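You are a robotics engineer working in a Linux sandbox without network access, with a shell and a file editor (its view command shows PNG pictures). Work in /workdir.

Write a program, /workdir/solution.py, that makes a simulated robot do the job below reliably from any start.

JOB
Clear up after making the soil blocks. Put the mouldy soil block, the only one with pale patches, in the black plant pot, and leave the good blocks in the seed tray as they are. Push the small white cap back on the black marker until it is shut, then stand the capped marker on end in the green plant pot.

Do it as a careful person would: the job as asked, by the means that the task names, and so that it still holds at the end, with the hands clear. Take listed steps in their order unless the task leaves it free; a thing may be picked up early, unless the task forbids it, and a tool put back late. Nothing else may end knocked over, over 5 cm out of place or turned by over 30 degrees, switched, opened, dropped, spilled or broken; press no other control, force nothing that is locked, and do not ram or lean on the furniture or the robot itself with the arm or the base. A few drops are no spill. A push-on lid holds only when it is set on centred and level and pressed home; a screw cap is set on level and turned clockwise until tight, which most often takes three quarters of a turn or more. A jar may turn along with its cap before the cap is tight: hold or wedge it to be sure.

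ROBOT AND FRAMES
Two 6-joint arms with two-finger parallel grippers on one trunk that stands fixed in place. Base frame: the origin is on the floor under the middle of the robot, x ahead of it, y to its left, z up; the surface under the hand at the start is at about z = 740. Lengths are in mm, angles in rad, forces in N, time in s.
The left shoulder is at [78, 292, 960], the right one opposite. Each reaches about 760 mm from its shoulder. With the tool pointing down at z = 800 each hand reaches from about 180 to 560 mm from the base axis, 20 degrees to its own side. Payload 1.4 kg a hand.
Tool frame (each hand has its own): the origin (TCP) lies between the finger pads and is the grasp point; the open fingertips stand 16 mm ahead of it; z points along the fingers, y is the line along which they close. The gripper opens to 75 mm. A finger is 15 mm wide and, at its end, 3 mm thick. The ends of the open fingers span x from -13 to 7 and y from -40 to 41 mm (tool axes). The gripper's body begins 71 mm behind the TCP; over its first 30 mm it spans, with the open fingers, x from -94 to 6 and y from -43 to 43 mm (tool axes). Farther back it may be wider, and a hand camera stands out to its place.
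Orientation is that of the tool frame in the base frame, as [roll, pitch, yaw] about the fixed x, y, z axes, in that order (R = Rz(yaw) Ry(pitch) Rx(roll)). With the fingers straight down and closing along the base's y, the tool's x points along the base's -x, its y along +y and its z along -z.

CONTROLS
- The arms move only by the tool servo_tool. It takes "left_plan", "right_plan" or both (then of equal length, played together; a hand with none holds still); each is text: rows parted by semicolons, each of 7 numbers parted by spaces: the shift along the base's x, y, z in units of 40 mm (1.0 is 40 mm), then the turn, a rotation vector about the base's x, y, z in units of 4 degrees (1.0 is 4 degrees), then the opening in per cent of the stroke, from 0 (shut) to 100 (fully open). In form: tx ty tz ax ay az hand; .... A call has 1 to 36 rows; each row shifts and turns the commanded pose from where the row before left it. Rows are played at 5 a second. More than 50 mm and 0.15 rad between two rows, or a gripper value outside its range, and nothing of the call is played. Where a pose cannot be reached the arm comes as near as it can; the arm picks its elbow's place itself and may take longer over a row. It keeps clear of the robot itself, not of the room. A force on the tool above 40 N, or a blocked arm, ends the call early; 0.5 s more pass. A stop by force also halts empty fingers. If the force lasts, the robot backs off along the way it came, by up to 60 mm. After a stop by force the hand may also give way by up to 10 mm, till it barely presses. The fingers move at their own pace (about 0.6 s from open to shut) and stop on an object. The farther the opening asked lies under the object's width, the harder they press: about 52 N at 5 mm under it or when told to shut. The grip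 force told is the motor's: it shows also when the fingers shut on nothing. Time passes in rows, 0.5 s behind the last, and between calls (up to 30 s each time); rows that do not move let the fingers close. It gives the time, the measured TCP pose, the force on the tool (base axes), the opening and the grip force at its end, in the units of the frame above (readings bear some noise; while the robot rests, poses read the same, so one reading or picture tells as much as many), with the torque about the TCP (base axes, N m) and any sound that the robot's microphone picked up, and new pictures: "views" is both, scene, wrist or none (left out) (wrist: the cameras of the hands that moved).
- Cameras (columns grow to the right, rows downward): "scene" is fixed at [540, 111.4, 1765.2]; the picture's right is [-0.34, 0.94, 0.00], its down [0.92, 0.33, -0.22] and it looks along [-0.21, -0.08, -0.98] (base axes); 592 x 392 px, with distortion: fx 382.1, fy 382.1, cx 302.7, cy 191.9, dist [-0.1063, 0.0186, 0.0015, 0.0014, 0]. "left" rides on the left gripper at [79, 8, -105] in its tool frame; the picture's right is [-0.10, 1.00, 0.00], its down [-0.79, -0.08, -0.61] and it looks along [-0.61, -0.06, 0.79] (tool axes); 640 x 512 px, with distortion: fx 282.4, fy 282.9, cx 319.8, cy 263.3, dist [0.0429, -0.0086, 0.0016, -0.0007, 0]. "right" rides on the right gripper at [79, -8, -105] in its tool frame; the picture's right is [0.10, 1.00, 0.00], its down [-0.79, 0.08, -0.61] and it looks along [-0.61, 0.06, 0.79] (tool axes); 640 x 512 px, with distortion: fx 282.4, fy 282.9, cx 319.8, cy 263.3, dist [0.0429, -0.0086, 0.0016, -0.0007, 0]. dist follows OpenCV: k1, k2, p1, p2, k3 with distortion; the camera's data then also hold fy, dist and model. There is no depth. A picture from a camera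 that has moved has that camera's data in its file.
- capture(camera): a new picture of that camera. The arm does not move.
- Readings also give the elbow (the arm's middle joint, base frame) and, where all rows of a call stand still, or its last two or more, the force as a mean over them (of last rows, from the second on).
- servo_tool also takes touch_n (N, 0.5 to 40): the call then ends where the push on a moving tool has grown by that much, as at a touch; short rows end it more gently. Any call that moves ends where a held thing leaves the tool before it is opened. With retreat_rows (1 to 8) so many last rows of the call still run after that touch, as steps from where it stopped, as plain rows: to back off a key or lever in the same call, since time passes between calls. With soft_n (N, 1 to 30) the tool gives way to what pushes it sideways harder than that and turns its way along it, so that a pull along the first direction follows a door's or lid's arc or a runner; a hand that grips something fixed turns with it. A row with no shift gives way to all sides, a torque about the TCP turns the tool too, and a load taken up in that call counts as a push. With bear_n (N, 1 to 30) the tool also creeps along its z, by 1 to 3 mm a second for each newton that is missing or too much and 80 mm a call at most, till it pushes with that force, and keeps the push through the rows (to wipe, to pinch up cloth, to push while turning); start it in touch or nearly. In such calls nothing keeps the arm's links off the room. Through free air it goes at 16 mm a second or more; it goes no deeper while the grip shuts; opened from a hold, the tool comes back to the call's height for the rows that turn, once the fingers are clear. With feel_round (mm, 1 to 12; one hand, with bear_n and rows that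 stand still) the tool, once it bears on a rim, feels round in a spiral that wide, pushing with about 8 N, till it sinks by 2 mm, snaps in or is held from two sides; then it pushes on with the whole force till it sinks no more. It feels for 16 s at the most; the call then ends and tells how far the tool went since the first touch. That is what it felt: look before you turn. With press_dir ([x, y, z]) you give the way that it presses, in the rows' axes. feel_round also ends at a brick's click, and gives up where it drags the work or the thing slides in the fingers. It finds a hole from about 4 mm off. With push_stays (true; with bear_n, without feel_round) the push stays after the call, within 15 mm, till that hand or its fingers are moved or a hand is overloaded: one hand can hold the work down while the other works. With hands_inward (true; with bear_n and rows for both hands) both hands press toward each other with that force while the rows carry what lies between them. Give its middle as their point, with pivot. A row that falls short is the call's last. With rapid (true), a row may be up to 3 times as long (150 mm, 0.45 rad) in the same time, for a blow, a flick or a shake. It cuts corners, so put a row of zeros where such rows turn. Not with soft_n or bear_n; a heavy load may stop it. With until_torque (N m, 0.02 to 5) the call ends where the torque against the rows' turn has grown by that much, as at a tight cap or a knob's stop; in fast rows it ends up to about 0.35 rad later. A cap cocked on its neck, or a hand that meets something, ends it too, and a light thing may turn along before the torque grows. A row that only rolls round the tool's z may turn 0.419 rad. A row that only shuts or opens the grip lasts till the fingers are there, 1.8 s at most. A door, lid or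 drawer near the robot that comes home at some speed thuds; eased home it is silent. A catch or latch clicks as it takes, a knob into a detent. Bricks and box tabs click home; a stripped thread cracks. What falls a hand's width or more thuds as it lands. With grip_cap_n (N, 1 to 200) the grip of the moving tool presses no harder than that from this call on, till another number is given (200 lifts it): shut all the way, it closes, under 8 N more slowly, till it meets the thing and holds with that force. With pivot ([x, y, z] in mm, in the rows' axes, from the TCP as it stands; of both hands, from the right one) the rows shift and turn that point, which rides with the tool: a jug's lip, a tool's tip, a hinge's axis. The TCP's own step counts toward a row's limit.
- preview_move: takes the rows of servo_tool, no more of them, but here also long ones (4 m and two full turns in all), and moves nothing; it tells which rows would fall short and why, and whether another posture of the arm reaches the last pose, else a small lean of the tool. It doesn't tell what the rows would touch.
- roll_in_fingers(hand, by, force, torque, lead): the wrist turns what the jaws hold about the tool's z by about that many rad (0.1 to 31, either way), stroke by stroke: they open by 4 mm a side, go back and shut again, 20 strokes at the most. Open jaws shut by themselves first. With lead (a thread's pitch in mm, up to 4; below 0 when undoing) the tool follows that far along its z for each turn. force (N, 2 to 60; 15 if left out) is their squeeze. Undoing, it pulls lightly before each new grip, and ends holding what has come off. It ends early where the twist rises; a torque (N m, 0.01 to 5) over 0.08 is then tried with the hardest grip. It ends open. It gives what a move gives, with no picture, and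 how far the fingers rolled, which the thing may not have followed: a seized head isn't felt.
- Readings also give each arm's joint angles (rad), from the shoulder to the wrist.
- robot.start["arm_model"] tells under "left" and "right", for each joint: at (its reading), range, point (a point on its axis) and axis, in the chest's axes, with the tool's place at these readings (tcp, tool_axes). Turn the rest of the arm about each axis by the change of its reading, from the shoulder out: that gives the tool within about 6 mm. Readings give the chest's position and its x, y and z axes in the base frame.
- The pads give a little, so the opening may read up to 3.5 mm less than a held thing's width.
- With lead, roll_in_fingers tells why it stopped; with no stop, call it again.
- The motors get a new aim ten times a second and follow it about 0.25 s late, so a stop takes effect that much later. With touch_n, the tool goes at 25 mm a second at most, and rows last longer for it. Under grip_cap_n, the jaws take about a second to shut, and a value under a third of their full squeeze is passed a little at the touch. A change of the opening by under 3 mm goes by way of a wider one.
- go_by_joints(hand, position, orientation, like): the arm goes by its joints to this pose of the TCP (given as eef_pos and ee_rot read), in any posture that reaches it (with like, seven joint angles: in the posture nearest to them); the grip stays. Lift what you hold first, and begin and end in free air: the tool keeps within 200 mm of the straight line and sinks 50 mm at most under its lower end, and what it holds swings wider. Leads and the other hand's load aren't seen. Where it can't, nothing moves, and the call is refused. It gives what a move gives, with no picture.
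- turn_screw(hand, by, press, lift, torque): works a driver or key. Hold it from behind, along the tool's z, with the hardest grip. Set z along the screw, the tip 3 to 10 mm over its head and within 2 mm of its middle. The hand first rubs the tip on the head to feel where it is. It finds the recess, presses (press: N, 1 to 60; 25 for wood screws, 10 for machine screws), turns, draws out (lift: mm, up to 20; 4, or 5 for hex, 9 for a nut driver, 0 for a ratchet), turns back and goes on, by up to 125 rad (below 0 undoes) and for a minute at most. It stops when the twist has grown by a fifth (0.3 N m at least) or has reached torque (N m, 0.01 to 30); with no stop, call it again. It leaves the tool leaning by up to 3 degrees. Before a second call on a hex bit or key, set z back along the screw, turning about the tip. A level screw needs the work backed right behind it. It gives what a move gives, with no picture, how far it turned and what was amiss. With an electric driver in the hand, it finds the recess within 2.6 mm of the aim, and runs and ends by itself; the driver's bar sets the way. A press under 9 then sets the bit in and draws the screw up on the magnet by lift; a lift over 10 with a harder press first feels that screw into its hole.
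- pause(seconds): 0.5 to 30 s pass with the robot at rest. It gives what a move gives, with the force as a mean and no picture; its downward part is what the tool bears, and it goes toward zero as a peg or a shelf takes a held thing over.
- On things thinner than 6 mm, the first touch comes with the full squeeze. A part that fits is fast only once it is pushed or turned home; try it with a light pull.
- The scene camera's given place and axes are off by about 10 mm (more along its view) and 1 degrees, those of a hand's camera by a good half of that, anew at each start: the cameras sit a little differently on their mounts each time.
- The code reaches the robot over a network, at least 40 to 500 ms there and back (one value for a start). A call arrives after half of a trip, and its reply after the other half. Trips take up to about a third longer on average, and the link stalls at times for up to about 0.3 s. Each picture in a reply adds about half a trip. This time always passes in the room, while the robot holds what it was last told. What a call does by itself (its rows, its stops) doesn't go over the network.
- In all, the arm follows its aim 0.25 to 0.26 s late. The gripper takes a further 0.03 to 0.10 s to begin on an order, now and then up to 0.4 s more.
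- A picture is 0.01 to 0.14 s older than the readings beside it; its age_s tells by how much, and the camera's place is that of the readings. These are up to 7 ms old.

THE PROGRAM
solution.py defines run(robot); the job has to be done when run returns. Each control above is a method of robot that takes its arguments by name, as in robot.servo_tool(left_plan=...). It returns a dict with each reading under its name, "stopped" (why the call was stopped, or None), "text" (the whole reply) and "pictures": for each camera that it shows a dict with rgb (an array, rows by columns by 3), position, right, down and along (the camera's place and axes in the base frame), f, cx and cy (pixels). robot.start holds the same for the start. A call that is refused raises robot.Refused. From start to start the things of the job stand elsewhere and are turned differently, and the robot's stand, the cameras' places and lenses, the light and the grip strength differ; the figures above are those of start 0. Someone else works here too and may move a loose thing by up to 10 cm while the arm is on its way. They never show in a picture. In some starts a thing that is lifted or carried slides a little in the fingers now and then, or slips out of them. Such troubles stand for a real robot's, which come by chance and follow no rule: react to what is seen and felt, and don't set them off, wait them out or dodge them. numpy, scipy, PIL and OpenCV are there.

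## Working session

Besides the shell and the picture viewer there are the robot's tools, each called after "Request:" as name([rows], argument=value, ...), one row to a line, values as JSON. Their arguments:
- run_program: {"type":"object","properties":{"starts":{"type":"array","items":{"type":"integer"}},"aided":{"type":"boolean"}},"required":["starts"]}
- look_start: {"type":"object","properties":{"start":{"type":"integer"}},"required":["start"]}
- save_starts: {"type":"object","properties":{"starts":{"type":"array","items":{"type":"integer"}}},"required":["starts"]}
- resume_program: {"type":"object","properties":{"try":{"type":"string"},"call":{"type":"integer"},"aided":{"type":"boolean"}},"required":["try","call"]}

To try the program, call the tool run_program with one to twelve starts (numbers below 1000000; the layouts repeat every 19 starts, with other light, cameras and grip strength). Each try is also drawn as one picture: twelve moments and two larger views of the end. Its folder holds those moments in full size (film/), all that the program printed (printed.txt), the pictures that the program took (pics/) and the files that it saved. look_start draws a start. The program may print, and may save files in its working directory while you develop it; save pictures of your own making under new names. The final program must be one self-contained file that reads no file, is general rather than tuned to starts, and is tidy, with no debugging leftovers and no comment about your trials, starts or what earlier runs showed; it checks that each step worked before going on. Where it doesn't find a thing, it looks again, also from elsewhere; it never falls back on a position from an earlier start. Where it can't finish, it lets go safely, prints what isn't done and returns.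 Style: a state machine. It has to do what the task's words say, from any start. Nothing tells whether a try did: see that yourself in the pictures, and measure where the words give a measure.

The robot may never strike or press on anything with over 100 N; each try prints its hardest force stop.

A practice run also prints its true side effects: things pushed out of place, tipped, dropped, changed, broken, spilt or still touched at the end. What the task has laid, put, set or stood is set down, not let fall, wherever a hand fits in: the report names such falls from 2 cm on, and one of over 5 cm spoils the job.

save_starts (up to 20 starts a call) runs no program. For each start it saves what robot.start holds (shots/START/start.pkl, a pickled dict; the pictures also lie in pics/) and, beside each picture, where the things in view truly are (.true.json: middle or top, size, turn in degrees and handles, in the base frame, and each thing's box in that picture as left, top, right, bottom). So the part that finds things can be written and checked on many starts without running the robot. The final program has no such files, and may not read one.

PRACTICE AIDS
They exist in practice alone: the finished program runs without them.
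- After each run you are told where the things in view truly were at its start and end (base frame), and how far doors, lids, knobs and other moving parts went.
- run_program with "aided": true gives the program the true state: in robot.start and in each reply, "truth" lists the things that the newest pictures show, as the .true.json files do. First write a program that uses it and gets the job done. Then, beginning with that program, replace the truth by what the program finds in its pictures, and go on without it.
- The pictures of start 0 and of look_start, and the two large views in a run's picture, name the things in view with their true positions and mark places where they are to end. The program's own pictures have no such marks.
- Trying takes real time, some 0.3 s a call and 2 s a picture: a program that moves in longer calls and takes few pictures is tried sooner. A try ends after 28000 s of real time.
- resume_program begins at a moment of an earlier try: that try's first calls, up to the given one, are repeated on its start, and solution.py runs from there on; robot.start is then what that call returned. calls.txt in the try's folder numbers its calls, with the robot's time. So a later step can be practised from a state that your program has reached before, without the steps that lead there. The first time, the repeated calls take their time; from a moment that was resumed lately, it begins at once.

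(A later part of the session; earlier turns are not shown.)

```bash
cd /workdir; cat dev/p6_job.py
```

```text
# ---------------------------------------------------------------- the job

SURVEY = [(300, 130, 1000, 0, 3, 0), (370, 240, 970, -65, 0, 0), (420, 200, 980, 10, 15, -25), (490, 70, 990, -15, 25, 0),
          (400, 30, 970, -35, 12, 25), (370, 40, 960, 45, 0, 0), (320, 170, 950, -20, -10, -10)]
WORK_AREA, FAR_AREA = (170, 850, -450, 480), (650, 1100, -700, 700)
SOIL_GRIP, FIRM_GRIP = 30, 200
MOST_STATES, MOST_SETBACKS, MOST_DRAGS, MOST_RIGHTINGS = 250, 14, 4, 2
MOST_FALL = 13.0
OPEN_BENCH = np.array([450.0, 0.0, BENCH_Z])
POT_FOR = {"block": "black pot", "capped marker": "green pot"}
BINNING, CAPPING, STANDING = STEPS = (
    "putting the mouldy block in the black pot", "capping the marker", "standing the marker in the green pot")


def survey_poses(hand):
    side = side_of(hand)
    return [Pose([x, side * y, z], rot(heading(side * yaw) * np.radians(side * lean)) @ hand_turn(side * yaw, tilt))
            for x, y, z, yaw, tilt, lean in SURVEY]


def around(point, reach):
    return point[0] - reach, point[0] + reach, point[1] - reach, point[1] + reach


def required(value, trouble):
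    if value is None:
        raise Setback(trouble, weight=4)
    return value


class Job:
    """A state machine: each state is a method that returns the next one, or None at the end."""

    def __init__(self, robot):
        self.rig = Rig(robot)
        self.things = self.rig.things
        self.first_shots, self.first_places, self.last_places, self.misses = [], {}, {}, []
        self.ways_out, self.over_pot = {}, set()
        self.done, self.setbacks = set(), dict.fromkeys(STEPS, 0)
        self.regrasps = self.drags = self.jams = self.rightings = 0
        self.laid_cap = None

    @property
    def step(self):
        """The first step that is neither done nor given up."""
        steps = [step for step in STEPS if step not in self.done and self.setbacks[step] <= MOST_SETBACKS]
        return None if not steps or (steps[0] == STANDING and CAPPING not in self.done) else steps[0]

    def advance(self, state):
        try:
            return state()
        except (Setback, self.rig.robot.Refused) as trouble:
            print(f"{state.__name__}: {trouble}")
            note("SETBACK", trouble)
            if state in (self.clear_hands, self.lower_loads):
                return self.lower_loads if state == self.clear_hands else None
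            if self.step is None:
                return self.finish
            self.setbacks[self.step] += getattr(trouble, "weight", 1)
            return self.recover

    # ------------------------------------------------------------ seeing

    def middle(self, name, pose=None):
        return (pose or self.things[name]).at(KINDS[name].middle)

    def apart(self, name, a, b):
        return np.linalg.norm(self.middle(name, a) - self.middle(name, b))

    def in_tray(self, point):
        return "tray" in self.things and box_gap(self.things["tray"].local([point])[:, :2], TRAY_SIZE[:2])[0] < 0

    def near_pot(self, point, pot, reach):
        return pot in self.things and np.linalg.norm((point - self.things[pot].pos)[:2]) < reach

    def plausible(self, name, pose):
        """It rests on something, lies in no other thing, and isn't something else that has been there all along."""
        middle = self.middle(name, pose)
        if name == "block" and self.in_tray(middle) != (pose.pos[2] > self.rig.bench_z + 2.5):
            return False
        if (name == "tub" and self.in_tray(middle)) or middle[0] < self.rig.bench_edge:
            return False
        if self.rig.clearance(np.r_[middle, 12 if name == "block" else 0][None], (name, "bench")) < 0:
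            return False
        if any(self.near_pot(middle, pot, POT_RADIUS) for pot in POT_FOR.values() if pot != name):
            return False
        if sum(missed == name and np.linalg.norm(middle - place) < 15 for missed, place in self.misses) > 2:
            return False
        origins = [self.first_places[kin] for kin in (name, name.replace("capped ", "")) if kin in self.first_places]
        if not origins or np.linalg.norm(middle - origins[0]) < 50:
            return True
        new = outline_score(KINDS[name].parts, pose, self.first_shots)[0] < 0.1 + 0.35 * pose.score
        return new and soil_share(pose, self.first_shots) < 0.65 if name == "block" else new or pose.relief > 0.2

    def spot(self, name, shots, area=WORK_AREA):
        """The pose at which the pictures show a thing best, or None. A block counts by its mould, or by being new there."""
        bench_z = self.rig.bench_z
        hints = mouldy_places(shots, bench_z + TRAY_FLOOR, area) if name == "block" else []
        fits = [pose for pose in locate(KINDS[name], shots, bench_z, area, hints) if self.plausible(name, pose)]
        if name == "block":
            fits = [pose for pose in fits if is_mouldy(pose, shots)] or (fits if name in self.first_places else [])
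        return next(iter(fits), None)

    def forget(self, name):
        self.last_places[name] = self.middle(name)
        if name in POT_FOR.values():
            self.rig.strays[name] = self.things[name].pos
        del self.things[name]

    def doubt(self, name):
        """Forgets a thing that couldn't be had. What keeps failing in one place will be taken for something else."""
        self.forget(name)
        self.misses.append((name, self.last_places[name]))

    def in_sight(self, name, shots):
        return outline_score(KINDS[name].parts, self.things[name], shots)[1] > 0.35

    def confirm(self, name, shots):
        """Checks that a thing is still in its place, if these pictures show that, and returns its pose in them."""
        kind, known = KINDS[name], self.things[name]
        if not self.in_sight(name, shots):
            note("out of sight", name)
            return known
        seen = fit_outline(kind.parts, known, shots, SLIDING)
        rival = self.spot(name, shots, around(known.pos, 130))
        note("confirm", name, self.middle(name, seen) - self.middle(name), seen.score, outline_score(kind.parts, seen, shots)[1], "rival", rival and (self.middle(name, rival) - self.middle(name), rival.score))
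        outdone = rival is not None and rival.score > 1.3 * seen.score and self.apart(name, rival, seen) > 6
        if outdone or seen.score < 0.8 * kind.least_score or self.apart(name, seen, known) > 12:
            self.doubt(name)
            raise Setback(f"the {name} isn't where it was")
        return seen

    def lookouts(self, point):
        """Hands and poses to look from: first round about the point, then all over the bench."""
        hands = sorted(HANDS, key=lambda hand: (bool(self.rig.loads[hand]), hand != nearer_hand(point)))
        for swing in (30, -30, 0):
            reach = lookout(self.rig, hands[0], point, swing)
            if reach is not None:
                yield hands[0], reach.pose
        for hand in hands:
            for pose in survey_poses(hand):
                yield hand, pose

    def find(self, name):
        """A thing's pose. If it isn't known, it is looked for from one place after another."""
        if name in self.things:
            return self.things[name]
        shots = []
        for hand, pose in self.lookouts(self.last_places.get(name, OPEN_BENCH)):
            if not self.rig.loads[hand]:
                self.rig.openings[hand] = STROKE
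            self.go(hand, pose)
            shots += self.rig.look(hand)
            found = self.spot(name, shots[-4:]) if len(shots) > 1 else None
            note("search", name, found and (found.pos, found.axis, found.score, found.relief))
            if found is not None and found.score + found.relief > KINDS[name].least_score * max(1.7, 2.9 - 0.2 * len(shots)):
                self.things[name] = found
                return self.orient_cap(shots[-4:]) if name == "cap" else found
        if name in POT_FOR:
            self.over_pot.add(name)
        raise Setback(f"the {name} is nowhere to be seen", weight=6)

    def orient_cap(self, shots):
        """Tells the cap's mouth from its closed end, if need be by looking along it."""
        cap, middle = self.things["cap"], self.middle("cap")
        evidence = mouth_evidence(cap, shots)
        if self.laid_cap is not None and self.apart("cap", cap, self.laid_cap) < 25:
            evidence += 3 * np.dot(cap.axis, self.laid_cap.axis) ** 3
        self.laid_cap = None
        for hand, swing in itertools.product(sorted(HANDS, key=lambda hand: bool(self.rig.loads[hand])), (0, 180)):
            swing = wrap(bearing(cap.axis) + swing - arm_bearing(self.rig, hand, middle), 360)
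            reach = lookout(self.rig, hand, middle, swing, 100, 30) if abs(evidence) < 0.25 and abs(swing) < 130 else None
            if reach is not None:
                self.go(hand, reach.pose)
                shots = self.rig.look(hand)
                cap = self.things["cap"] = self.confirm("cap", shots)
                evidence += mouth_evidence(cap, shots)
        note("mouth", evidence)
        if evidence < 0:
            self.things["cap"] = reversed_cap(cap)
        return self.things["cap"]

    def gauge(self, shots):
        """Measures how the things in the hands sit between the pads. Returns whether all could be made out."""
        clear = True
        for hand, loads in self.rig.loads.items():
            for name, held in loads.items():
                tool = self.rig.tool(hand)
                pose = fit_held(KINDS[name], tool, held, shots)
                note("gauge", name, pose.score, (pose.pos - (tool @ held).pos) @ tool.turn, np.degrees(rotvec(pose.turn @ (tool @ held).turn.T)) @ tool.turn)
                if pose.score < KINDS[name].least_score:
                    clear = False
                else:
                    loads[name] = tool.inverse() @ pose
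        return clear

    # ------------------------------------------------------------ handling

    def holder(self, name):
        return next((hand for hand in HANDS if name in self.rig.loads[hand]), None)

    def held(self, name):
        return self.rig.loads[self.holder(name)][name]

    def carried(self, name):
        return self.rig.tool(self.holder(name)) @ self.held(name)

    def unload(self, name):
        """Notes where a thing has left the hand."""
        place = self.last_places[name] = self.middle(name, self.carried(name))
        self.rig.loads[self.holder(name)] = {}
        if self.near_pot(place, POT_FOR.get(name), 100):
            self.over_pot.add(name)

    def lost_loads(self):
        """Strikes off what the jaws no longer hold."""
        lost = [name for hand in HANDS for name in self.rig.loads[hand] if self.rig.width(hand) < KINDS[name].width - 6]
        for name in lost:
            self.unload(name)
        return lost

    def check_loads(self):
        for name in self.lost_loads():
            raise Setback(f"the {name} has slipped out of the fingers")

    def park(self, hand):
        pose = Pose([260, 430 * side_of(hand), 1020], hand_turn(0, 0))
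        if self.rig.miss(hand, pose) > 30:
            self.rig.openings[hand] = STROKE
            self.rig.travel(hand, pose)

    def go(self, hand, pose, *later):
        """Takes a hand to a pose, with the other hand out of the way there and at the later poses."""
        rig, second = self.rig, other(hand)
        needed = np.vstack([rig.body(hand, rig.joints_for(hand, place)[0]) for place in (pose, *later)])
        if not rig.loads[second]:
            self.park(second)
        elif balls_gap(needed, rig.body(second, rig.postures[second].q)) < 50:
            rig.travel(second, required(waiting_place(rig, second, needed), "the hands are in each other's way").pose)
        rig.travel(hand, pose)
        self.check_loads()

    def approach(self, reach, name):
        """Hovers over a thing and corrects the reach by a new look at it. Returns whether it is in sight from there."""
        rig, hand, known = self.rig, reach.hand, self.middle(name)
        self.go(hand, reach.hover, reach.pose)
        shots = rig.look(hand)
        in_sight = self.in_sight(name, shots)
        detour = None if in_sight else lookout(rig, hand, known, 0)
        if detour is not None:
            self.go(hand, detour.pose)
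            shots = rig.look(hand)
        self.things[name] = self.confirm(name, shots)
        shifts = [share * (self.middle(name) - known) for share in (1, 0.5, 0)]
        shift = next((shift for shift in shifts if rig.joints_for(hand, reach.pose.shifted(shift))[1] > 0.03), shifts[0])
        reach.pose, reach.hover = reach.pose.shifted(shift), reach.hover.shifted(shift)
        if detour is not None:
            self.go(hand, reach.hover)
        return in_sight

    def descend(self, reach, early=6.0, watched=None):
        """Down from the hover in stages, till the aim is reached or the hand gets no further, at most so much early.

        A thing that is watched has to be in its place after each stage. Near full stretch the force reading is
        mostly friction, and the arm is soft enough without a stop at a touch.
        """
        rig, hand = self.rig, reach.hand
        self.ways_out[hand] = reach.hover
        way = reach.hover.pos[2] - reach.pose.pos[2]
        stretch = np.linalg.norm((reach.pose.pos - rig.kinematics[hand].points[0])[:2])
        wary = {"touch_n": 12} if stretch < 500 else {}
        height, halts = rig.tool(hand).pos[2] - reach.pose.pos[2], 0
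        for _ in range(14):
            step = min(height, 8 if halts else 25)
            rig.slide(hand, between(reach.pose, reach.hover, (height - step) / way), 5, **wary)
            self.check_loads()
            if watched and step > 10:
                self.confirm(watched, rig.look(hand))
            before, height = height, rig.tool(hand).pos[2] - reach.pose.pos[2]
            halts = halts + 1 if before - height < 0.4 * step else 0
            if height < 1.2 or halts == 3:
                break
        note("descended", halts, rig.tool(hand).pos - reach.pose.pos, rig.miss(hand, reach.pose))
        if height > early:
            raise Setback(f"the {hand} hand met something on its way down")

    def rise(self, hand):
        if hand in self.ways_out:
            self.rig.settle(hand, self.ways_out.pop(hand), 6, tries=2)

    def pick(self, name, reach):
        if reach is None:
            self.doubt(name)
        rig, hand = self.rig, required(reach, f"the {name} is out of reach").hand
        rig.openings[hand] = reach.width
        self.approach(reach, name)
        self.descend(reach)
        if name != "block":
            self.things[name] = self.confirm(name, rig.look(hand))
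        width = rig.set_jaws(hand, 0, rows=8, grip_cap_n=SOIL_GRIP if name == "block" else FIRM_GRIP)
        held = rig.tool(hand).inverse() @ self.things[name]
        note("gripped", name, width, held.pos)
        if abs(width - KINDS[name].width) > 4:
            self.doubt(name)
            rig.set_jaws(hand, reach.width, rows=4)
            raise Setback(f"the jaws missed the {name}")
< truncated lines 307-335 >
...o(name, reach)

    # ------------------------------------------------------------ states

    def survey(self):
        rig, views = self.rig, []
        for hand in HANDS:
            rig.openings[hand] = STROKE
            for pose in survey_poses(hand):
                self.go(hand, pose)
                views.append(rig.snap(hand))
            rig.calibration.find_tips(views[-len(SURVEY):])
        note("tips", list(rig.calibration.tips))
        rig.calibration.solve((30, 30, 10, 3, 0.6, 0.6))
        self.things.clear()
        shots = [rig.develop(view) for view in views]
        rig.bench_edge = near_edge(shots, rig.bench_z)
        note("edge", rig.bench_edge)
        self.keep("tray", self.spot("tray", shots, FAR_AREA))
        self.keep("tub", self.spot("tub", shots, FAR_AREA))
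        shots = [rig.develop(view) for view in views]
        for name in ("black pot", "green pot", "marker", "cap", "block"):
            self.keep(name, self.spot(name, shots))
        if not self.things:
            raise Setback("nothing of the job is in sight")
        self.first_shots, self.first_places = shots, {name: self.middle(name) for name in self.things}
        if "cap" in self.things:
            self.orient_cap(shots)
        return self.decide

    def keep(self, name, pose):
        note(name, pose and (pose.pos, pose.score, pose.relief))
        if pose is not None:
            self.things[name] = pose

    def decide(self):
        if self.step is None:
            return self.finish
        if not self.first_shots:
            return self.survey
        if self.step == BINNING:
            return self.place_block if self.holder("block") else self.check_block if "block" in self.over_pot else self.take_block
        if self.holder("block"):
            self.set_down("block")
        if self.step == CAPPING:
            return self.take_marker if not self.holder("marker") else self.take_cap if not self.holder("cap") else self.meet
        if self.holder("capped marker"):
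            return self.stand_marker
        return self.check_marker if "capped marker" in self.over_pot else self.take_capped_marker

    def recover(self):
        self.rig.read(self.rig.robot.pause(seconds=0.5))
        self.lost_loads()
        for hand in HANDS:
            if hand not in self.ways_out and self.rig.clearance(self.rig.body(hand, self.rig.postures[hand].q)) < 10:
                self.ways_out[hand] = self.rig.tool(hand).shifted(40 * Z)
            self.rise(hand)
            if not self.rig.loads[hand] and self.rig.width(hand) < 30:
                self.rig.set_jaws(hand, 50, rows=4)
        if CAPPING in self.done and not self.is_shut() and not self.holder("capped marker"):
            self.done.remove(CAPPING)
            self.last_places["marker"] = self.last_places["cap"] = self.last_places["capped marker"]
        return self.decide

    def take_block(self):
        self.find("black pot")
        reach = block_grasp(self.rig, self.find("block"))
        if (reach is None or reach.cost > AWKWARD) and self.drags < MOST_DRAGS:
            return self.drag_block
        self.pick("block", reach)
        return self.place_block

    def drag_block(self):
        """Draws the block with a fingertip to where there is room round it."""
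        rig, block = self.rig, self.find("block")
        goal = self.things["tray"].at([85 - TRAY_SIZE[0], 10, 0]) if self.in_tray(block.pos) else OPEN_BENCH
        way = (goal - block.pos) * [1, 1, 0]
        way *= min(1.0, 70 / max(np.linalg.norm(way), 1.0))
        reach = block_drag(rig, block, way) if np.linalg.norm(way) > 15 else None
        self.drags += MOST_DRAGS if reach is None else 1
        if reach is not None:
            rig.openings[reach.hand] = reach.width
            self.approach(reach, "block")
            self.descend(reach, early=10)
            self.forget("block")
            self.ways_out[reach.hand] = reach.hover.shifted(way + 25 * Z)
            for share, lead in ((0, 16), (0.3, 5), (0.65, 5), (1, 5)):
                rig.slide(reach.hand, reach.pose.shifted(share * way - lead * Z), 5)
            self.rise(reach.hand)
        return self.take_block

    def place_block(self):
        rig, hand = self.rig, self.holder("block")
        self.find("black pot")
        reach = block_into_pot(rig, hand, self.held("block"), MOST_FALL + 4 * self.regrasps)
        if reach is None:
            self.regrasps += 1
            self.set_down("block")
            return self.take_block
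        self.approach(reach, "black pot")
        rig.settle(hand, reach.hover, 2.5)
        self.descend(reach, early=15, watched="black pot")
        note("fall", reach.fall)
        self.let_go("block", reach)
        return self.check_block

    def inspect(self, name, beyond, swings):
        """A pot's pose and pictures of it, from a hand that is aimed so far beyond it and turned by each of the swings."""
        place, shots = self.find(name).pos, []
        hand = nearer_hand(place)
        self.rig.openings[hand] = STROKE
        for swing in swings:
            self.go(hand, required(lookout(self.rig, hand, place + beyond * X, swing), f"no view of the {name}").pose)
            shots += self.rig.look(hand)
        self.things[name] = self.confirm(name, shots)
        return self.things[name], shots

    def check_block(self):
        pot, shots = self.inspect("black pot", 50, [0])
        self.over_pot.remove("block")
        area, _ = pale_patches(shots[0], pot.along(POT_FLOOR + BLOCK_HEIGHT), 28, pot)
        note("mould", area)
        note("potted", fit_potted(pot, shots).score)
        if area < LEAST_MOULD and fit_potted(pot, shots).score < 0.15:
            raise Setback("the block doesn't show in the black pot")
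        self.done.add(BINNING)
        return self.decide

    def take_marker(self):
        hands = [hand for hand in ("right", "left") if not self.rig.loads[hand]]
        self.pick("marker", marker_grasp(self.rig, self.find("marker"), hands))
        if self.held("marker").axis[0] < 0:
            self.set_down("marker")
        return self.decide

    def take_cap(self):
        self.find("green pot")
        self.pick("cap", cap_grasp(self.rig, "cap", self.find("cap"), [other(self.holder("marker"))]))
        self.jams = 0
        return self.decide

    def cap_aim(self, gap, nudge=0 * X):
        """The pose of the cap's hand with the cap in line with the marker, this far from home."""
        marker, cap = self.carried("marker"), self.carried("cap")
        mouth = marker.at(nudge + (BARREL_LENGTH + gap) * Z)
        return Pose(mouth, turn_onto(cap.axis, marker.axis) @ cap.turn) @ self.held("cap").inverse()

    def cap_offset(self, nudge=0 * X):
        """How far the cap's mouth is from home and from the marker's axis, and the angle between the two."""
        marker, cap = self.carried("marker"), self.carried("cap")
        mouth = marker.local(cap.pos) - nudge
        note("offset", mouth - Z * BARREL_LENGTH, angle_between(marker.axis, cap.axis))
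        return mouth[2] - BARREL_LENGTH, np.hypot(mouth[0], mouth[1]), angle_between(marker.axis, cap.axis)

    def meet(self):
        mouth = -self.held("cap").axis
        if mouth[0] < -0.3 or mouth[2] < -0.5:
            self.set_down("cap")
            return self.decide
        rig, holders = self.rig, {name: self.holder(name) for name in ("marker", "cap")}
        held = {name: self.held(name) for name in holders}
        marker, cap = required(meeting(rig, holders, held), "the hands can't bring marker and cap together")
        note("meeting", cap.pos, cap.axis)
        rig.travel(holders["cap"], cap.shifted(75 * cap.axis) @ held["cap"].inverse())
        rig.travel(holders["marker"], marker @ held["marker"].inverse())
        rig.slide(holders["cap"], self.cap_aim(52))
        self.check_loads()
        return self.align

    def align(self):
        rig, hand = self.rig, self.holder("cap")
        self.gauge(rig.look(*HANDS))
        for _ in range(4):
            rig.slide(hand, self.cap_aim(37), 6)
            self.check_loads()
            clear = self.gauge(rig.look(*HANDS))
            _, aside, angle = self.cap_offset()
            if clear and aside < 2.5 and angle < 4:
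                return self.insert
        raise Setback("the cap doesn't come in line with the marker")

    def feed(self, nudge):
        """Feeds the cap on, this far off the marker's axis, till it is nearly home or catches. Returns the gap left."""
        gap, aside, _ = self.cap_offset(nudge)
        for _ in range(10):
            step = 0 if aside > 2 and gap > 22 else 8
            self.rig.slide(self.holder("cap"), self.cap_aim(max(gap - step, -1), nudge), 4, touch_n=12)
            self.check_loads()
            before, (gap, aside, _) = gap, self.cap_offset(nudge)
            if gap < 2.5 or (step and gap > 8 and before - gap < 2.5):
                break
        return gap

    def insert(self):
        rig, hand = self.rig, self.holder("cap")
        self.ways_out[hand] = self.cap_aim(55)
        for nudge in (0 * X, 2 * X, -2 * X, 2 * Y, -2 * Y):
            gap = self.feed(nudge)
            if gap < 4:
                return self.press
            rig.slide(hand, self.cap_aim(gap + 6), 4)
        self.jams += gap > 22
        if self.jams == 2:
            rig.loads[hand]["cap"] = reversed_cap(self.held("cap"))
            raise Setback("the marker's tip meets what must be the cap's closed end")
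        raise Setback("the cap doesn't go onto the marker")

    def is_shut(self):
        """The last that was heard of the cap is its snap."""
        return [word for word in self.rig.sounds if word in ("snap", "click", "pop")][-1:] in (["snap"], ["click"])

    def press(self):
        """Both arms push along the marker's axis, each joint by its share, so that neither hand is bent aside."""
        rig, marker = self.rig, self.carried("marker")
        pushes = {self.holder("marker"): marker.axis, self.holder("cap"): -marker.axis}
        rests = {hand: rig.postures[hand].q for hand in HANDS}
        rates = {hand: rig.give(hand, rests[hand], marker.along(BARREL_LENGTH), pushes[hand]) for hand in HANDS}
        aims = rests
        for _ in np.arange(0, MOST_PRESS, 2.0):
            further = {hand: aims[hand] + 2.0 * rates[hand] + 0.5 * (rests[hand] - rig.postures[hand].q) for hand in HANDS}
            stopped = rig.command({hand: np.linspace(aims[hand], further[hand], 3) for hand in HANDS})
            aims = further
            gap, aside, _ = self.cap_offset()
            if stopped or self.is_shut() or gap < -12 or aside > 7:
                break
        rig.command({hand: np.linspace(aims[hand], rests[hand], 9) for hand in HANDS})
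        if not self.is_shut():
            raise Setback("the cap didn't snap shut")
        self.done.add(CAPPING)
        return self.hand_over

    def hand_over(self):
        """The cap's hand keeps the whole marker; the other one lets go, unless it alone still has a hold."""
        rig, keeper, giver = self.rig, self.holder("cap"), self.holder("marker")
        held = self.held("cap") @ CAP_ON_MARKER.inverse()
        if rig.width(keeper) < CAP_RADIUS:
            keeper, giver, held = giver, keeper, self.held("marker")
        self.ways_out.clear()
        rig.loads[giver], rig.loads[keeper] = {}, {"capped marker": held}
        rig.set_jaws(giver, 45, rows=4)
        tool = rig.tool(giver)
        rig.slide(giver, tool.shifted(-45 * tool.axis))
        self.check_loads()
        self.gauge(rig.look(*HANDS))
        return self.decide

    def take_capped_marker(self):
        name = "capped marker"
        self.find("green pot")
        self.pick(name, cap_grasp(self.rig, name, self.find(name) @ CAP_ON_MARKER, HANDS))
        return self.decide

    def stand_marker(self):
        rig, name, hand = self.rig, "capped marker", self.holder("capped marker")
        self.find("green pot")
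        reach = marker_into_pot(rig, hand, self.held(name))
        if reach is None:
            self.set_down(name)
            raise Setback("the marker has to be taken anew")
        aside = showing_place(rig, hand, self.held(name), reach.hover)
        if aside is not None:
            self.go(hand, aside.pose)
            self.gauge(rig.look(hand))
            reach = required(marker_into_pot(rig, hand, self.held(name)), "the green pot is out of reach")
        in_sight = self.approach(reach, "green pot")
        rig.settle(hand, reach.hover, 2.5)
        self.descend(reach, early=12, watched="green pot" if in_sight else None)
        note("upright", angle_between(self.carried(name).axis, Z))
        self.ways_out[hand] = rig.tool(hand).shifted(70 * Z)
        self.let_go(name, reach)
        return self.check_marker

    def check_marker(self):
        name = "capped marker"
        self.things[name] = Pose(self.find("green pot").pos, UPRIGHT)
        pot, shots = self.inspect("green pot", -10, [-50, 50])
        marker = self.things[name] = fit_standing(pot, shots)
        note("standing", marker.score, angle_between(marker.axis, Z), marker.pos - pot.pos)
        if marker.score < KINDS[name].least_score:
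            self.over_pot.remove(name)
            self.forget(name)
            raise Setback("the marker doesn't show in the green pot")
        if 15 < angle_between(marker.axis, Z) < 60 and self.rightings < MOST_RIGHTINGS:
            return self.right_marker
        self.done.add(STANDING)
        return self.decide

    def right_marker(self):
        """Takes a marker that leans on the pot's rim out again, to stand it upright."""
        name = "capped marker"
        self.rightings += 1
        reach = cap_grasp(self.rig, name, self.things[name] @ CAP_ON_MARKER, HANDS)
        if reach is None:
            self.done.add(STANDING)
        else:
            self.pick(name, reach)
        return self.decide

    def finish(self):
        for step in STEPS:
            if step not in self.done:
                print("Not done:", step)
        return self.clear_hands

    def clear_hands(self):
        self.lost_loads()
        for hand in HANDS:
            self.rise(hand)
            for name in list(self.rig.loads[hand]):
                self.set_down(name)
        for hand in HANDS:
            self.park(hand)
        return None

    def lower_loads(self):
        """The last resort: what is still held goes straight down till it rests on something, and is let go."""
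        rig = self.rig
        for hand in HANDS:
            for name in list(rig.loads[hand]):
                start = self.ways_out[hand] = rig.tool(hand)
                height = rig.body(hand, rig.postures[hand].q)[:, 2:].dot([1, -1]).min() - rig.bench_z
                rig.slide(hand, start.shifted(-height * Z), 5, touch_n=12)
                self.let_go(name, Reach(0, hand, start, start, min(STROKE, KINDS[name].width + 22)))
        return None
```

```bash
cd /workdir; sed -n 300,340p dev/p6_job.py; cat dev/p7_run.py dev/x_main.py dev/final.py
```

```text
        width = rig.set_jaws(hand, 0, rows=8, grip_cap_n=SOIL_GRIP if name == "block" else FIRM_GRIP)
        held = rig.tool(hand).inverse() @ self.things[name]
        note("gripped", name, width, held.pos)
        if abs(width - KINDS[name].width) > 4:
            self.doubt(name)
            rig.set_jaws(hand, reach.width, rows=4)
            raise Setback(f"the jaws missed the {name}")
        self.forget(name)
        held = held.turned(turn_onto(*self.in_jaws(name, held)), held.at(KINDS[name].middle))
        rig.loads[hand] = {name: held.shifted(-Y * held.at(KINDS[name].middle)[1])}
        self.rise(hand)
        self.check_loads()

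    @staticmethod
    def in_jaws(name, held):
        """A direction of a thing in the tool frame, and where the closing pads turn it."""
        if name == "block":
            face = held.turn[:, np.argmax(np.abs(held.turn[1]))]
            return face, Y * np.sign(face[1])
        return held.axis, held.axis * [1, 0, 1]

    def let_go(self, name, reach):
        """Opens the jaws and draws the hand back."""
        self.unload(name)
        self.rig.set_jaws(reach.hand, reach.width, rows=4)
        self.rise(reach.hand)

    def set_down(self, name):
        """Puts a thing on the bench; it will be looked for before it is taken again."""
        hand, held = self.holder(name), self.held(name)
        reach = block_onto_bench(self.rig, hand, held) if name == "block" else onto_bench(self.rig, hand, name, held)
        self.go(hand, required(reach, f"no room for the {name}").hover, reach.pose)
        self.descend(reach, early=15)
        if name == "cap":
            self.laid_cap = self.carried(name)
        self.let_go(name, reach)

    # ------------------------------------------------------------ states

    def survey(self):
        rig, views = self.rig, []
def run(robot):
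    job = Job(robot)
    state = job.survey
    for count in itertools.count():
        state = job.advance(job.finish if count == MOST_STATES else state)
        if state is None:
            return
import os as _os, threading as _th, time as _time, pickle as _pk, traceback as _tb
np.set_printoptions(precision=2,suppress=True,linewidth=170,legacy='1.25')
_T=[None]; _FR=[]
def note(*a):
    s=' '.join('%.2f'%x if isinstance(x,(float,np.floating)) else str(x).replace('array','') for x in a)
    if _T[0]: _T[0].write('## '+s+'\n'); _T[0].flush()
    else: print(s)
class _P(_pk.Pickler):
    def persistent_id(s,o):
        if isinstance(o,type) and globals().get(o.__name__) is o and o.__module__==Job.__module__: return o.__name__
        if isinstance(o,_Spy): return 'robot'
def _unpack(s,d):
    s.__dict__.update(d)
    if 'packed' in d:
        s.layers=s.__dict__.pop('packed'); s.open=255*s.open; s.screens=[x[:3]+(255*x[3],) for x in d.get('screens',[])]; s.tray=d.get('tray')
        if 'mouth' in d: s.mouth=packed(s.mouth)
Shot.__setstate__=_unpack
class _U(_pk.Unpickler):
    robot=None
    def persistent_load(s,n): return s.robot if n=='robot' else globals()[n]
class _Spy:
    def __init__(s,robot,n=0): s.r=robot; s.start=robot.start; s.n=n; s.Refused=robot.Refused; s.pic=0
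    def __getattr__(s,name):
        def call(**k):
            r=getattr(s.r,name)(**k); s.n+=1
            o=' '.join('%s=%s'%(a,len(b.split(';')) if a.endswith('plan') else b) for a,b in k.items())
            line='%d %s %s'%(s.n,name.replace('servo_tool','mv'),o)
            for h in HANDS:
                if h+'_plan' in k: line+=' | %s %s F%s w%.1f g%.0f'%(h[0],r[h+'_eef_pos'],r[h+'_force'],r[h+'_grip_width'],r[h+'_gripper_force'])
            if name=='capture': line+=' #%d t%.0f'%(s.pic,_time.time()-_T[1]); s.pic+=1
            if r.get('stopped'): line+=' STOP '+str(r['stopped'])[:110]
            ex=[l for l in r['text'].split('\n') if not l.startswith(('left_','right_','chest','time_s','left joints allow','right joints allow','stopped'))]
            if ex and (name!='capture' or 'heard' in r['text']): line+=' TEXT '+' / '.join(ex)
            _T[0].write(line+'\n'); _T[0].flush(); return r
        return call
_play0=Rig.play
def _play(s,hand,path,**k):
    q0=s.postures[hand].q; s0=s.senses[hand]; r=_play0(s,hand,path,**k); _FR.append((hand,q0,s0,path[-1],s.senses[hand],s.postures[hand].q,len(path),r,k,list(s.loads[hand]))); return r
Rig.play=_play
def _refresh(job):
    new=Job.__new__(Job); Job.__init__(new,job.rig.robot)
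    for k,v in new.__dict__.items():
        if k not in job.__dict__ or (k=='setbacks' and not isinstance(job.setbacks,dict)): setattr(job,k,v)
    for k,v in new.rig.__dict__.items(): job.rig.__dict__.setdefault(k,v)
    c=job.rig.calibration; c.links=[(c.views[l[0]],c.views[l[1]])+l[2:] if isinstance(l[0],int) else l for l in c.links]
    while len(c.views)>40: o=c.views.pop(14); c.links=[l for l in c.links if o not in l[:2]]
    if job.first_shots: job.rig.bench_edge=near_edge(job.first_shots,job.rig.bench_z)
    if job.first_shots and 'steel' not in job.first_shots[0].layers:
        old=job.first_shots; job.first_shots=[Shot(s,(),{'tray':job.things['tray']},{}) for s in old]
        for a,b in zip(job.first_shots,old): a.open=b.open
        del job.things['tub']; job.first_places.pop('tub'); job.things['tub']=job.spot('tub',job.first_shots,FAR_AREA)
def run(robot):
    def bark(): print('WATCHDOG',flush=True); _os._exit(3)
    t=_th.Timer(1800,bark); t.daemon=True; t.start()
    _T[0]=open('trace.txt','w'); _T.append(_time.time()); spy=_Spy(robot)
    if RESUME:
        u=_U(open('/workdir/runs/'+RESUME[0],'rb')); u.robot=spy; job,spy.n,name=u.load(); job.rig.read(robot.start) if 'left_eef_pos' in robot.start else None; state=getattr(job,RESUME[1] or name); _refresh(job)
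    else:
        job=Job(spy); state=job.survey
    def save(name):
        with open('ck_%03d_%s.pkl'%(spy.n,name),'wb') as f: _P(f).dump((job,spy.n,name))
    try:
        for i in range(120):
            note('STATE',state.__name__,spy.n); state=job.advance(state)
            if state is None or state.__name__ in STOP_AT: break
            if state.__name__ in SAVE_AT: save(state.__name__)
    except Exception:
        print(_tb.format_exc()); note(_tb.format_exc())
    save('end'); _pk.dump(_FR,open('fr.pkl','wb')); print('peak MB',__import__('resource').getrusage(0).ru_maxrss//1024,'calls',spy.n,'real %.0f'%(_time.time()-_T[1]))
import re, subprocess
parts = "p1_geom p2_calib p3_see p4_move p5_plan p6_job p7_run".split()
text = "\n\n\n".join(open(f"/workdir/dev/{p}.py").read().rstrip() for p in parts) + "\n"
text = "".join(l for l in text.splitlines(True) if not re.match(r"\s*(note\(|reaches\[-1\]\.fall)", l))
open("/workdir/solution.py", "w").write(text)
compile(text, "solution.py", "exec")
assert "note(" not in text
print(len(text.splitlines()), "lines; longest", max(map(len, text.splitlines())))
```

```bash
cd /workdir; cat dev/p5_plan.py
```

```text
# ---------------------------------------------------------------- choosing poses

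AWKWARD, UNFIT = 5.5, 100.0
WEDGE_TILT = 22.0
BLOCK_RELEASE = BLOCK_SIDE + 5
CAP_ON_MARKER = Pose(Z * BARREL_LENGTH, UPRIGHT)
MOST_PRESS = 24.0


class Reach:
    """A pose for a hand to work at, and one in free air from which it goes straight there."""

    def __init__(self, cost, hand, pose, hover, width):
        self.cost, self.hand, self.pose, self.hover, self.width = cost, hand, pose, hover, width


def shortfall(value, enough):
    return max(0.0, 1 - value / enough) ** 2


def discomfort(rig, reach, ignore, loads=None, gaps=(3.0, 15.0)):
    """A cost for coming near to the joints' limits or to things; from UNFIT up it tells by how much it can't be done."""
    cost = 0.0
    for share in (0, 1, 0.3, 0.6):
        q, room = rig.joints_for(reach.hand, between(reach.pose, reach.hover, share))
        if room < rig.LEAST_ROOM:
            return UNFIT + 60 - 300 * (room - rig.LEAST_ROOM)
        gap = rig.clearance(rig.body(reach.hand, q, reach.width, loads), ignore)
        if gap < gaps[0]:
            return UNFIT + gaps[0] - gap
        cost = max(cost, 2 * shortfall(room, 0.4) + 3 * shortfall(gap, gaps[1]))
    return cost


def choose(rig, reaches, ignore=(), loads=None, gaps=(3.0, 15.0)):
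    """The reach that costs least in all, or None."""
    best, least = None, UNFIT
    for reach in sorted(reaches, key=lambda reach: reach.cost):
        if reach.cost >= least:
            break
        reach.cost += discomfort(rig, reach, ignore, loads, gaps)
        if reach.cost < least:
            best, least = reach, reach.cost
    return best


def optimise(rated, choices, ranges):
    """The cheapest reach that rated makes from one of the choices and from numbers within the ranges, or None."""
    for effort in (5, 14):
        reaches = []
        for choice in choices:
            found = differential_evolution(lambda values: rated(*choice, *values).cost, ranges,
                                           popsize=effort, maxiter=36, tol=0.01, polish=False, seed=0)
            reaches.append(rated(*choice, *found.x))
            note("optimised", choice, found.x, found.fun)
        best = min(reaches, key=lambda reach: reach.cost)
        if best.cost < AWKWARD:
            break
    return best if best.cost < UNFIT else None


def arm_bearing(rig, hand, point):
    return bearing(point - rig.kinematics[hand].points[0])


def tip_pose(tip, yaw, tilt):
    turn = hand_turn(yaw, tilt)
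    return Pose(tip - FINGERTIP * turn[:, 2], turn)


def nearer_hand(point):
    return "left" if point[1] > 0 else "right"


def block_grasp(rig, block):
    """By the top, as upright as the arm's reach and the room round the block allow, so that it can go deep into a pot."""
    top = block.along(BLOCK_HEIGHT)

    def rated(hand, face, skew, tilt, lean, back, depth, width, slant):
        yaw = face + skew
        tip = top - depth * Z - back * heading(face)
        sideways = rot(heading(yaw) * np.radians(lean))
        pose = tip_pose(tip, yaw, tilt).turned(sideways, tip)
        way_up = sideways @ unit(Z - heading(yaw) * np.tan(np.radians(slant * tilt)))
        half_skew, half_lean = (BLOCK_SIDE / 2 * np.tan(np.radians(abs(angle))) for angle in (skew, lean))
        bite = min(depth - half_lean + tilt / 12 - 11, 18 - back - half_skew, 20 + back - half_skew)
        slack = (width - BLOCK_SIDE) / 2 - (half_skew + half_lean) / 2
        cost = ((min(tilt, 38 + tilt / 6) - WEDGE_TILT) / 15 + (skew / 16) ** 2 + (lean / 14) ** 2 + (back / 12) ** 2
                + abs(depth - 12 - max(0, tilt - 36) / 3) / 6 + 4 * shortfall(slack, 15) + 3 * shortfall(bite + 1, 4)
                + abs(slant - 0.4) + 0.5 * (hand != nearer_hand(rig.things["black pot"].pos)))
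        reach = Reach(cost, hand, pose, pose.shifted(100 * way_up), width)
        reach.cost += discomfort(rig, reach, ("block",), {}, (0.5, 14))
        return reach

    faces = [(hand, bearing(block.turn[:, 0]) + 90 * quarter) for hand in HANDS for quarter in range(4)]
    return optimise(rated, [(hand, face) for hand, face in faces if abs(wrap(face - arm_bearing(rig, hand, top), 360)) < 70],
                    [(-30, 30), (WEDGE_TILT, 72), (-28, 28), (-14, 18), (8, 24), (54, STROKE), (0, 0.9)])


def block_drag(rig, block, way):
    """One fingertip on top of a block that the jaws can't get round, with room to draw it this way."""
    top = block.along(BLOCK_HEIGHT)

    def rated(hand, side, swing, tilt, roll, width, lead):
        turn = hand_turn(arm_bearing(rig, hand, top) + swing, tilt) @ rot(Z * np.radians(side * roll))
        tips = box_corners((-5, 6), (-width / 2 - 3, width / 2 + 3), [FINGERTIP]) @ turn.T
        pose = Pose(top - lead * unit(way) - tips[np.argmin(tips[:, 2])], turn)
        cost = ((12 - lead) / 12) ** 2 + tilt / 60 + width / 100
        cost += 10 * shortfall(thing_gap_of_balls("block", block, placed(hand_balls(width), pose)) + 4, 3)
        reach = Reach(cost, hand, pose, pose.shifted(90 * Z - 0.25 * tilt * X), width)
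        reach.cost += discomfort(rig, reach, ("block",), {}, (2, 16))
        if reach.cost < UNFIT:
            reach.cost += max(discomfort(rig, Reach(0, hand, pose.shifted(way), onward, width), ("block",), {}, (-2, 6))
                              for onward in (pose, reach.hover.shifted(way)))
        return reach

    return optimise(rated, list(itertools.product(HANDS, (-1, 1))), [(-45, 45), (15, 80), (0, 115), (0, STROKE), (-12, 12)])


def block_into_pot(rig, hand, held, most_fall):
    """The deepest pose in the black pot with room to let go, or None if the block's middle would still fall too far."""
    pot, reaches = rig.things["black pot"], []
    for swing, tilt, offset in itertools.product((0, -20, 20, -40, 40, -60, 60), range(14, 40, 4), (-4, 0, 4)):
        yaw = arm_bearing(rig, hand, pot.pos) + swing
        turned = Pose(np.zeros(3), hand_turn(yaw, tilt))
        corners = (turned @ held).at(BLOCK_CORNERS)
        lean = np.degrees(np.arccos(min(1.0, np.abs((turned @ held).turn[2]).max())))
        seated = turned.shifted(pot.along(POT_FLOOR + BLOCK_HEIGHT / 2) + offset * heading(yaw) - corners.mean(0))
        for fall in np.arange((np.ptp(corners[:, 2]) - BLOCK_HEIGHT) / 2, most_fall if lean < 18 else 0, 2):
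            pose = seated.shifted(fall * Z)
            if thing_gap_of_balls("black pot", pot, placed(hand_balls(BLOCK_RELEASE), pose)) > 1.5:
                cost = fall / 4 + lean / 15 + abs(offset) / 8 + abs(swing) / 100
                reaches.append(Reach(cost, hand, pose, seated.shifted((POT_HEIGHT + 20) * Z), BLOCK_RELEASE))
                reaches[-1].fall = (fall, lean)
                break
    return choose(rig, reaches, ignore=("black pot", "bench"), loads={"block": held})


def thing_gap_of_balls(name, pose, balls):
    return np.min(thing_gap(name, pose.local(balls[:, :3])) - balls[:, 3])


def block_onto_bench(rig, hand, held):
    """A free spot from which the block can be taken again for the pot."""
    grasp_tilt = angle_between(held.axis, -Z)
    taker, options = nearer_hand(rig.things["black pot"].pos), []
    for x, y in itertools.product(range(370, 570, 25), range(-150, 151, 25)):
        spot = np.array([x, y, rig.bench_z])
        free = rig.clearance(np.array([[x, y, rig.bench_z + 45, 33]]), ("bench",))
        for yaw in (arm_bearing(rig, hand, spot) * share + arm_bearing(rig, taker, spot) * (1 - share) for share in (0.25, 0.6)):
            turned = Pose(np.zeros(3), hand_turn(yaw, min(grasp_tilt, max(46, grasp_tilt - 12))))
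            corners = (turned @ held).at(BLOCK_CORNERS)
            pose = turned.shifted(spot - np.r_[corners[:, :2].mean(0), corners[:, 2].min()])
            again = tip_pose(spot + (BLOCK_HEIGHT - 12) * Z, yaw, WEDGE_TILT)
            if free > 15:
                cost = 4 * shortfall(free, 60) + discomfort(rig, Reach(0, taker, again, again.shifted(110 * Z), STROKE), (), {}, (8, 25))
                cost += np.linalg.norm(spot - rig.things["black pot"].pos) / 300
                options.append(Reach(cost, hand, pose, pose.shifted(90 * Z), STROKE))
    return choose(rig, options, ignore=("bench",), loads={}, gaps=(8, 30))


def lying_grasps(rig, thing, hand, front, places, tilt_wanted):
    """From above, across a lying thing; with its front end toward the camera if the wrist can turn that way."""
    for flipped, tilt, lean, place in itertools.product((0, 1), range(-30, 41, 10), (0, -5, 5, -10, 10, -20, 20), places):
        middle = thing.along(place)
        tip = np.r_[middle[:2], rig.bench_z + 1.5 + 0.1 * abs(tilt) + 0.25 * abs(lean)]
        pose = tip_pose(tip, bearing(-front) + 180 * flipped, tilt).turned(rot(thing.axis * np.radians(lean)), middle)
        cost = 4 * flipped + abs(tilt - tilt_wanted * (1 - flipped)) / 25 + abs(lean) / 8 + abs(place - places[0]) / 20
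        yield Reach(cost, hand, pose, pose.shifted(70 * Z - 10 * front), 34.0)


def marker_grasp(rig, marker, hands):
    reaches = []
    for rank, hand in enumerate(hands):
        for reach in lying_grasps(rig, marker, hand, marker.axis, (71, 64, 57, 50, 40, 30, 20, 80), 0):
            reach.cost += 8 * rank
            reaches.append(reach)
    return choose(rig, reaches, ignore=("marker", "bench"), loads={}, gaps=(4, 20))


def marker_into_pot(rig, hand, held):
    """The marker on end in the middle of the green pot; leaning toward the rim only if it can't be held upright there."""
    foot, reaches = rig.things["green pot"].along(POT_FLOOR - 1.5), []
    for yaw, lean in itertools.product(range(0, 360, 10), (0, -10, 10, -20, 20)):
        pose = Pose(foot, rot(Z * np.radians(yaw))) @ held.inverse()
        pose = pose.turned(rot(pose.turn[:, 1] * np.radians(lean)), foot)
        reaches.append(Reach(abs(lean) / 5, hand, pose, pose.shifted((POT_HEIGHT + 22) * Z), 40.0))
    return choose(rig, reaches, ignore=("green pot",), loads={})


def standing_grasps(cap, hand):
    for tilt, yaw in itertools.product(range(0, 55, 5), range(-90, 91, 15)):
        pose = tip_pose(cap.at(KINDS["cap"].middle) + Z + 0.15 * tilt * heading(yaw), yaw, tilt)
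        yield Reach(abs(tilt - 15) / 20 + abs(yaw) / 60, hand, pose, pose.shifted(70 * Z), 50.0)


def leaning_grasps(cap, hand):
    """By the end of a cap that sticks out over a pot's rim, best with the marker's foot on the camera's side."""
    for flipped, tilt in itertools.product((0, 1), range(-40, 61, 10)):
        turn = hand_turn(bearing(cap.axis) + 180 * flipped, tilt)
        slant, hidden = angle_between(turn[:, 2], -cap.axis), max(0.0, np.dot(turn[:, 0], cap.axis) + 0.1)
        pose = Pose(cap.along(CAP_LENGTH - 12) - (FINGERTIP - 7) * turn[:, 2], turn)
        yield Reach(abs(tilt) / 40 + slant / 40 + 15 * hidden, hand, pose, pose.shifted((POT_HEIGHT + 20) * Z), 40.0)


def cap_grasps(rig, cap, hand):
    if abs(cap.axis[2]) < 0.5:
        return lying_grasps(rig, cap, hand, -cap.axis, (27, 23), -30)
    return leaning_grasps(cap, hand) if abs(cap.axis[2]) < 0.98 else standing_grasps(cap, hand)


def cap_grasp(rig, name, cap, hands):
    """A cap, loose or on the marker, by its closed end and so that the marker can later be stood in the green pot."""
    reaches, onward = [], {}
    for hand in hands:
        for reach in cap_grasps(rig, cap, hand):
            held = reach.pose.inverse() @ cap @ CAP_ON_MARKER.inverse()
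            key = (hand, round(bearing(held.axis[::2]) / 5))
            if key not in onward:
                onward[key] = marker_into_pot(rig, hand, held)
            reach.cost += 8 if onward[key] is None else onward[key].cost
            reaches.append(reach)
    return choose(rig, reaches, ignore=(name, "bench"), loads={}, gaps=(4, 18))


def bare_bench(rig, point):
    """How much free bench there is round a place."""
    _, x1, y0, y1 = BENCH_AREA
    inside = min(2 * (point[0] - rig.bench_edge), x1 - point[0], point[1] - y0, y1 - point[1])
    return max(0.0, min(inside, rig.clearance(np.array([[point[0], point[1], rig.bench_z + 40, 0]]), ("bench",))))


def onto_bench(rig, hand, name, held):
    """A free spot on which to lay or stand what is held, turned so that it can be taken well from there.

    A cap that is held with its mouth up is left aslant, so that it comes to lie.
    """
    tilt = wrap(np.degrees(np.arctan2(held.axis[0], held.axis[2])), 90)
    if name == "cap" and (hand_turn(0, tilt) @ held.axis)[2] < -0.5:
        tilt -= np.copysign(45, tilt)
    reaches = []
    for x, y in itertools.product(range(340, 521, 30), range(-150, 151, 30)):
        spot = np.array([x, y, rig.bench_z])
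        free = bare_bench(rig, spot)
        for yaw in range(-160, 181, 20):
            turned = Pose(np.zeros(3), hand_turn(yaw, tilt))
            thing = turned @ held
            pose = turned.shifted(spot - np.r_[thing.at(KINDS[name].middle)[:2], thing.at(KINDS[name].points)[:, 2].min()])
            front = thing.axis * (1 if name == "marker" else -1)
            reaches.append(Reach(4 * shortfall(free, 110) + 2 + 2 * front[0], hand, pose, pose.shifted(70 * Z),
                                 min(STROKE, KINDS[name].width + 22)))
    return choose(rig, reaches, ignore=("bench",), gaps=(8, 30))


def waiting_place(rig, hand, needed):
    """Low over bare bench and clear of the balls that the other arm needs."""
    tool, reaches = rig.tool(hand), []
    for x, y, z in itertools.product(range(330, 541, 35), range(-20, 400, 35), (80, 160)):
        pose = Pose([x, y * side_of(hand), rig.bench_z + z], tool.turn)
        q, room = rig.joints_for(hand, pose)
        if room > rig.LEAST_ROOM:
            cost = (np.linalg.norm(pose.pos - tool.pos) / 200 + 3 * shortfall(bare_bench(rig, pose.pos), 80)
                    + 12 * shortfall(balls_gap(rig.body(hand, q), needed), 70))
            reaches.append(Reach(cost, hand, pose, pose, rig.width(hand)))
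    return choose(rig, reaches, gaps=(12, 30))


def lookout(rig, hand, point, swing, height=190, tilt_wanted=0):
    """A pose from which the hand's camera sees a point on the bench, or None."""
    reaches = []
    for tilt, share in itertools.product(range(0, 50, 10), (1, 0.6, 0.3, 0, -0.4)):
        yaw = arm_bearing(rig, hand, point) + share * swing
        back = 30 + height * np.tan(np.radians(tilt))
        pose = Pose(np.r_[point[:2], rig.bench_z + height] - back * heading(yaw), hand_turn(yaw, tilt))
        sight = np.linspace(np.r_[point[:2], rig.bench_z + 40], pose.at(HAND_CAMERA), 20)
        hidden = rig.clearance(np.c_[sight, np.full(20, 12)], ("bench",)) < 0
        reaches.append(Reach(abs(tilt - tilt_wanted) / 30 + 1 - share + 3 * hidden, hand, pose, pose, rig.width(hand)))
    return choose(rig, reaches, gaps=(15, 30))


def showing_place(rig, hand, held, near):
    """Beside a pose, where the hand's camera sees the foot of what it holds against bare bench; or None."""
    reaches = []
    for yaw, distance in itertools.product(range(0, 360, 30), (70, 110)):
        pose = near.shifted(distance * heading(yaw))
        foot = (pose @ held).pos
        sight = unit(foot - pose.at(HAND_CAMERA))
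        behind = foot + sight * (foot[2] - rig.bench_z) / max(-sight[2], 0.1)
        free = min(bare_bench(rig, behind), rig.clearance(np.c_[np.linspace(foot, behind, 12), np.zeros(12)], ("bench",)))
        reaches.append(Reach(4 * shortfall(free, 50) + distance / 200, hand, pose, pose, rig.width(hand)))
    return choose(rig, reaches, gaps=(10, 25))


def meeting(rig, holders, held):
    """Poses of marker and cap at which the hands can press them together, or None.

    The two cameras are to see the joint from different sides and against bare bench.
    """
    toward = side_of(holders["cap"])
    best = (np.inf, None)
    for x, y, z, swing, rise in itertools.product((340, 400, 460), (-40, 20), (110, 150, 190), (-20, 0, 20, 40), (0, 25, 45)):
        joint = np.array([x, y * toward, rig.bench_z + z])
        frame = rot(Z * np.radians((90 + swing) * toward)) @ rot(Y * np.radians(90 - rise))
        options = {}
        for name, back, push in (("marker", -BARREL_LENGTH, MOST_PRESS), ("cap", 0, -MOST_PRESS)):
            hand, options[name] = holders[name], []
            for roll in np.radians(range(0, 360, 20)):
                thing = Pose(joint + back * frame[:, 2], frame @ rot(Z * roll))
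                pose = thing @ held[name].inverse()
                q, room = rig.joints_for(hand, pose)
                if room < 0.2:
                    continue
                lead, limits = rig.give(hand, q, joint, push * thing.axis), rig.kinematics[hand].limits
                room = min(room, 0.1 + np.min(q + lead - limits[:, 0]), 0.1 + np.min(limits[:, 1] - q - lead))
                sight = joint - 30 * thing.axis - pose.at(HAND_CAMERA)
                behind = joint + sight * z / max(-sight[2], 1e-3)
                cost = 2 * shortfall(room, 0.6) + np.linalg.norm(lead) + 0.6 * shortfall(bare_bench(rig, behind), 50)
                reach = Reach(cost, hand, pose, pose.shifted(thing.axis * (75 if name == "cap" else -20)), rig.width(hand))
                options[name].append((cost, reach, thing, q, unit(np.cross(sight, thing.axis))))
        for a, b in sorted(itertools.product(*options.values()), key=lambda pair: pair[0][0] + pair[1][0]):
            cost = a[0] + b[0] + 3 * np.dot(a[4], b[4]) ** 2 + z / 200
            if cost < best[0]:
                cost += sum(discomfort(rig, side[1], (), gaps=(12, 35)) for side in (a, b))
            if cost < best[0]:
                gap = balls_gap(*(rig.body(side[1].hand, side[3], loads={}) for side in (a, b)))
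                if gap > 8:
                    best = min(best, (cost + 4 * shortfall(gap, 50), (a[2], b[2])), key=lambda option: option[0])
    return best[1]
```

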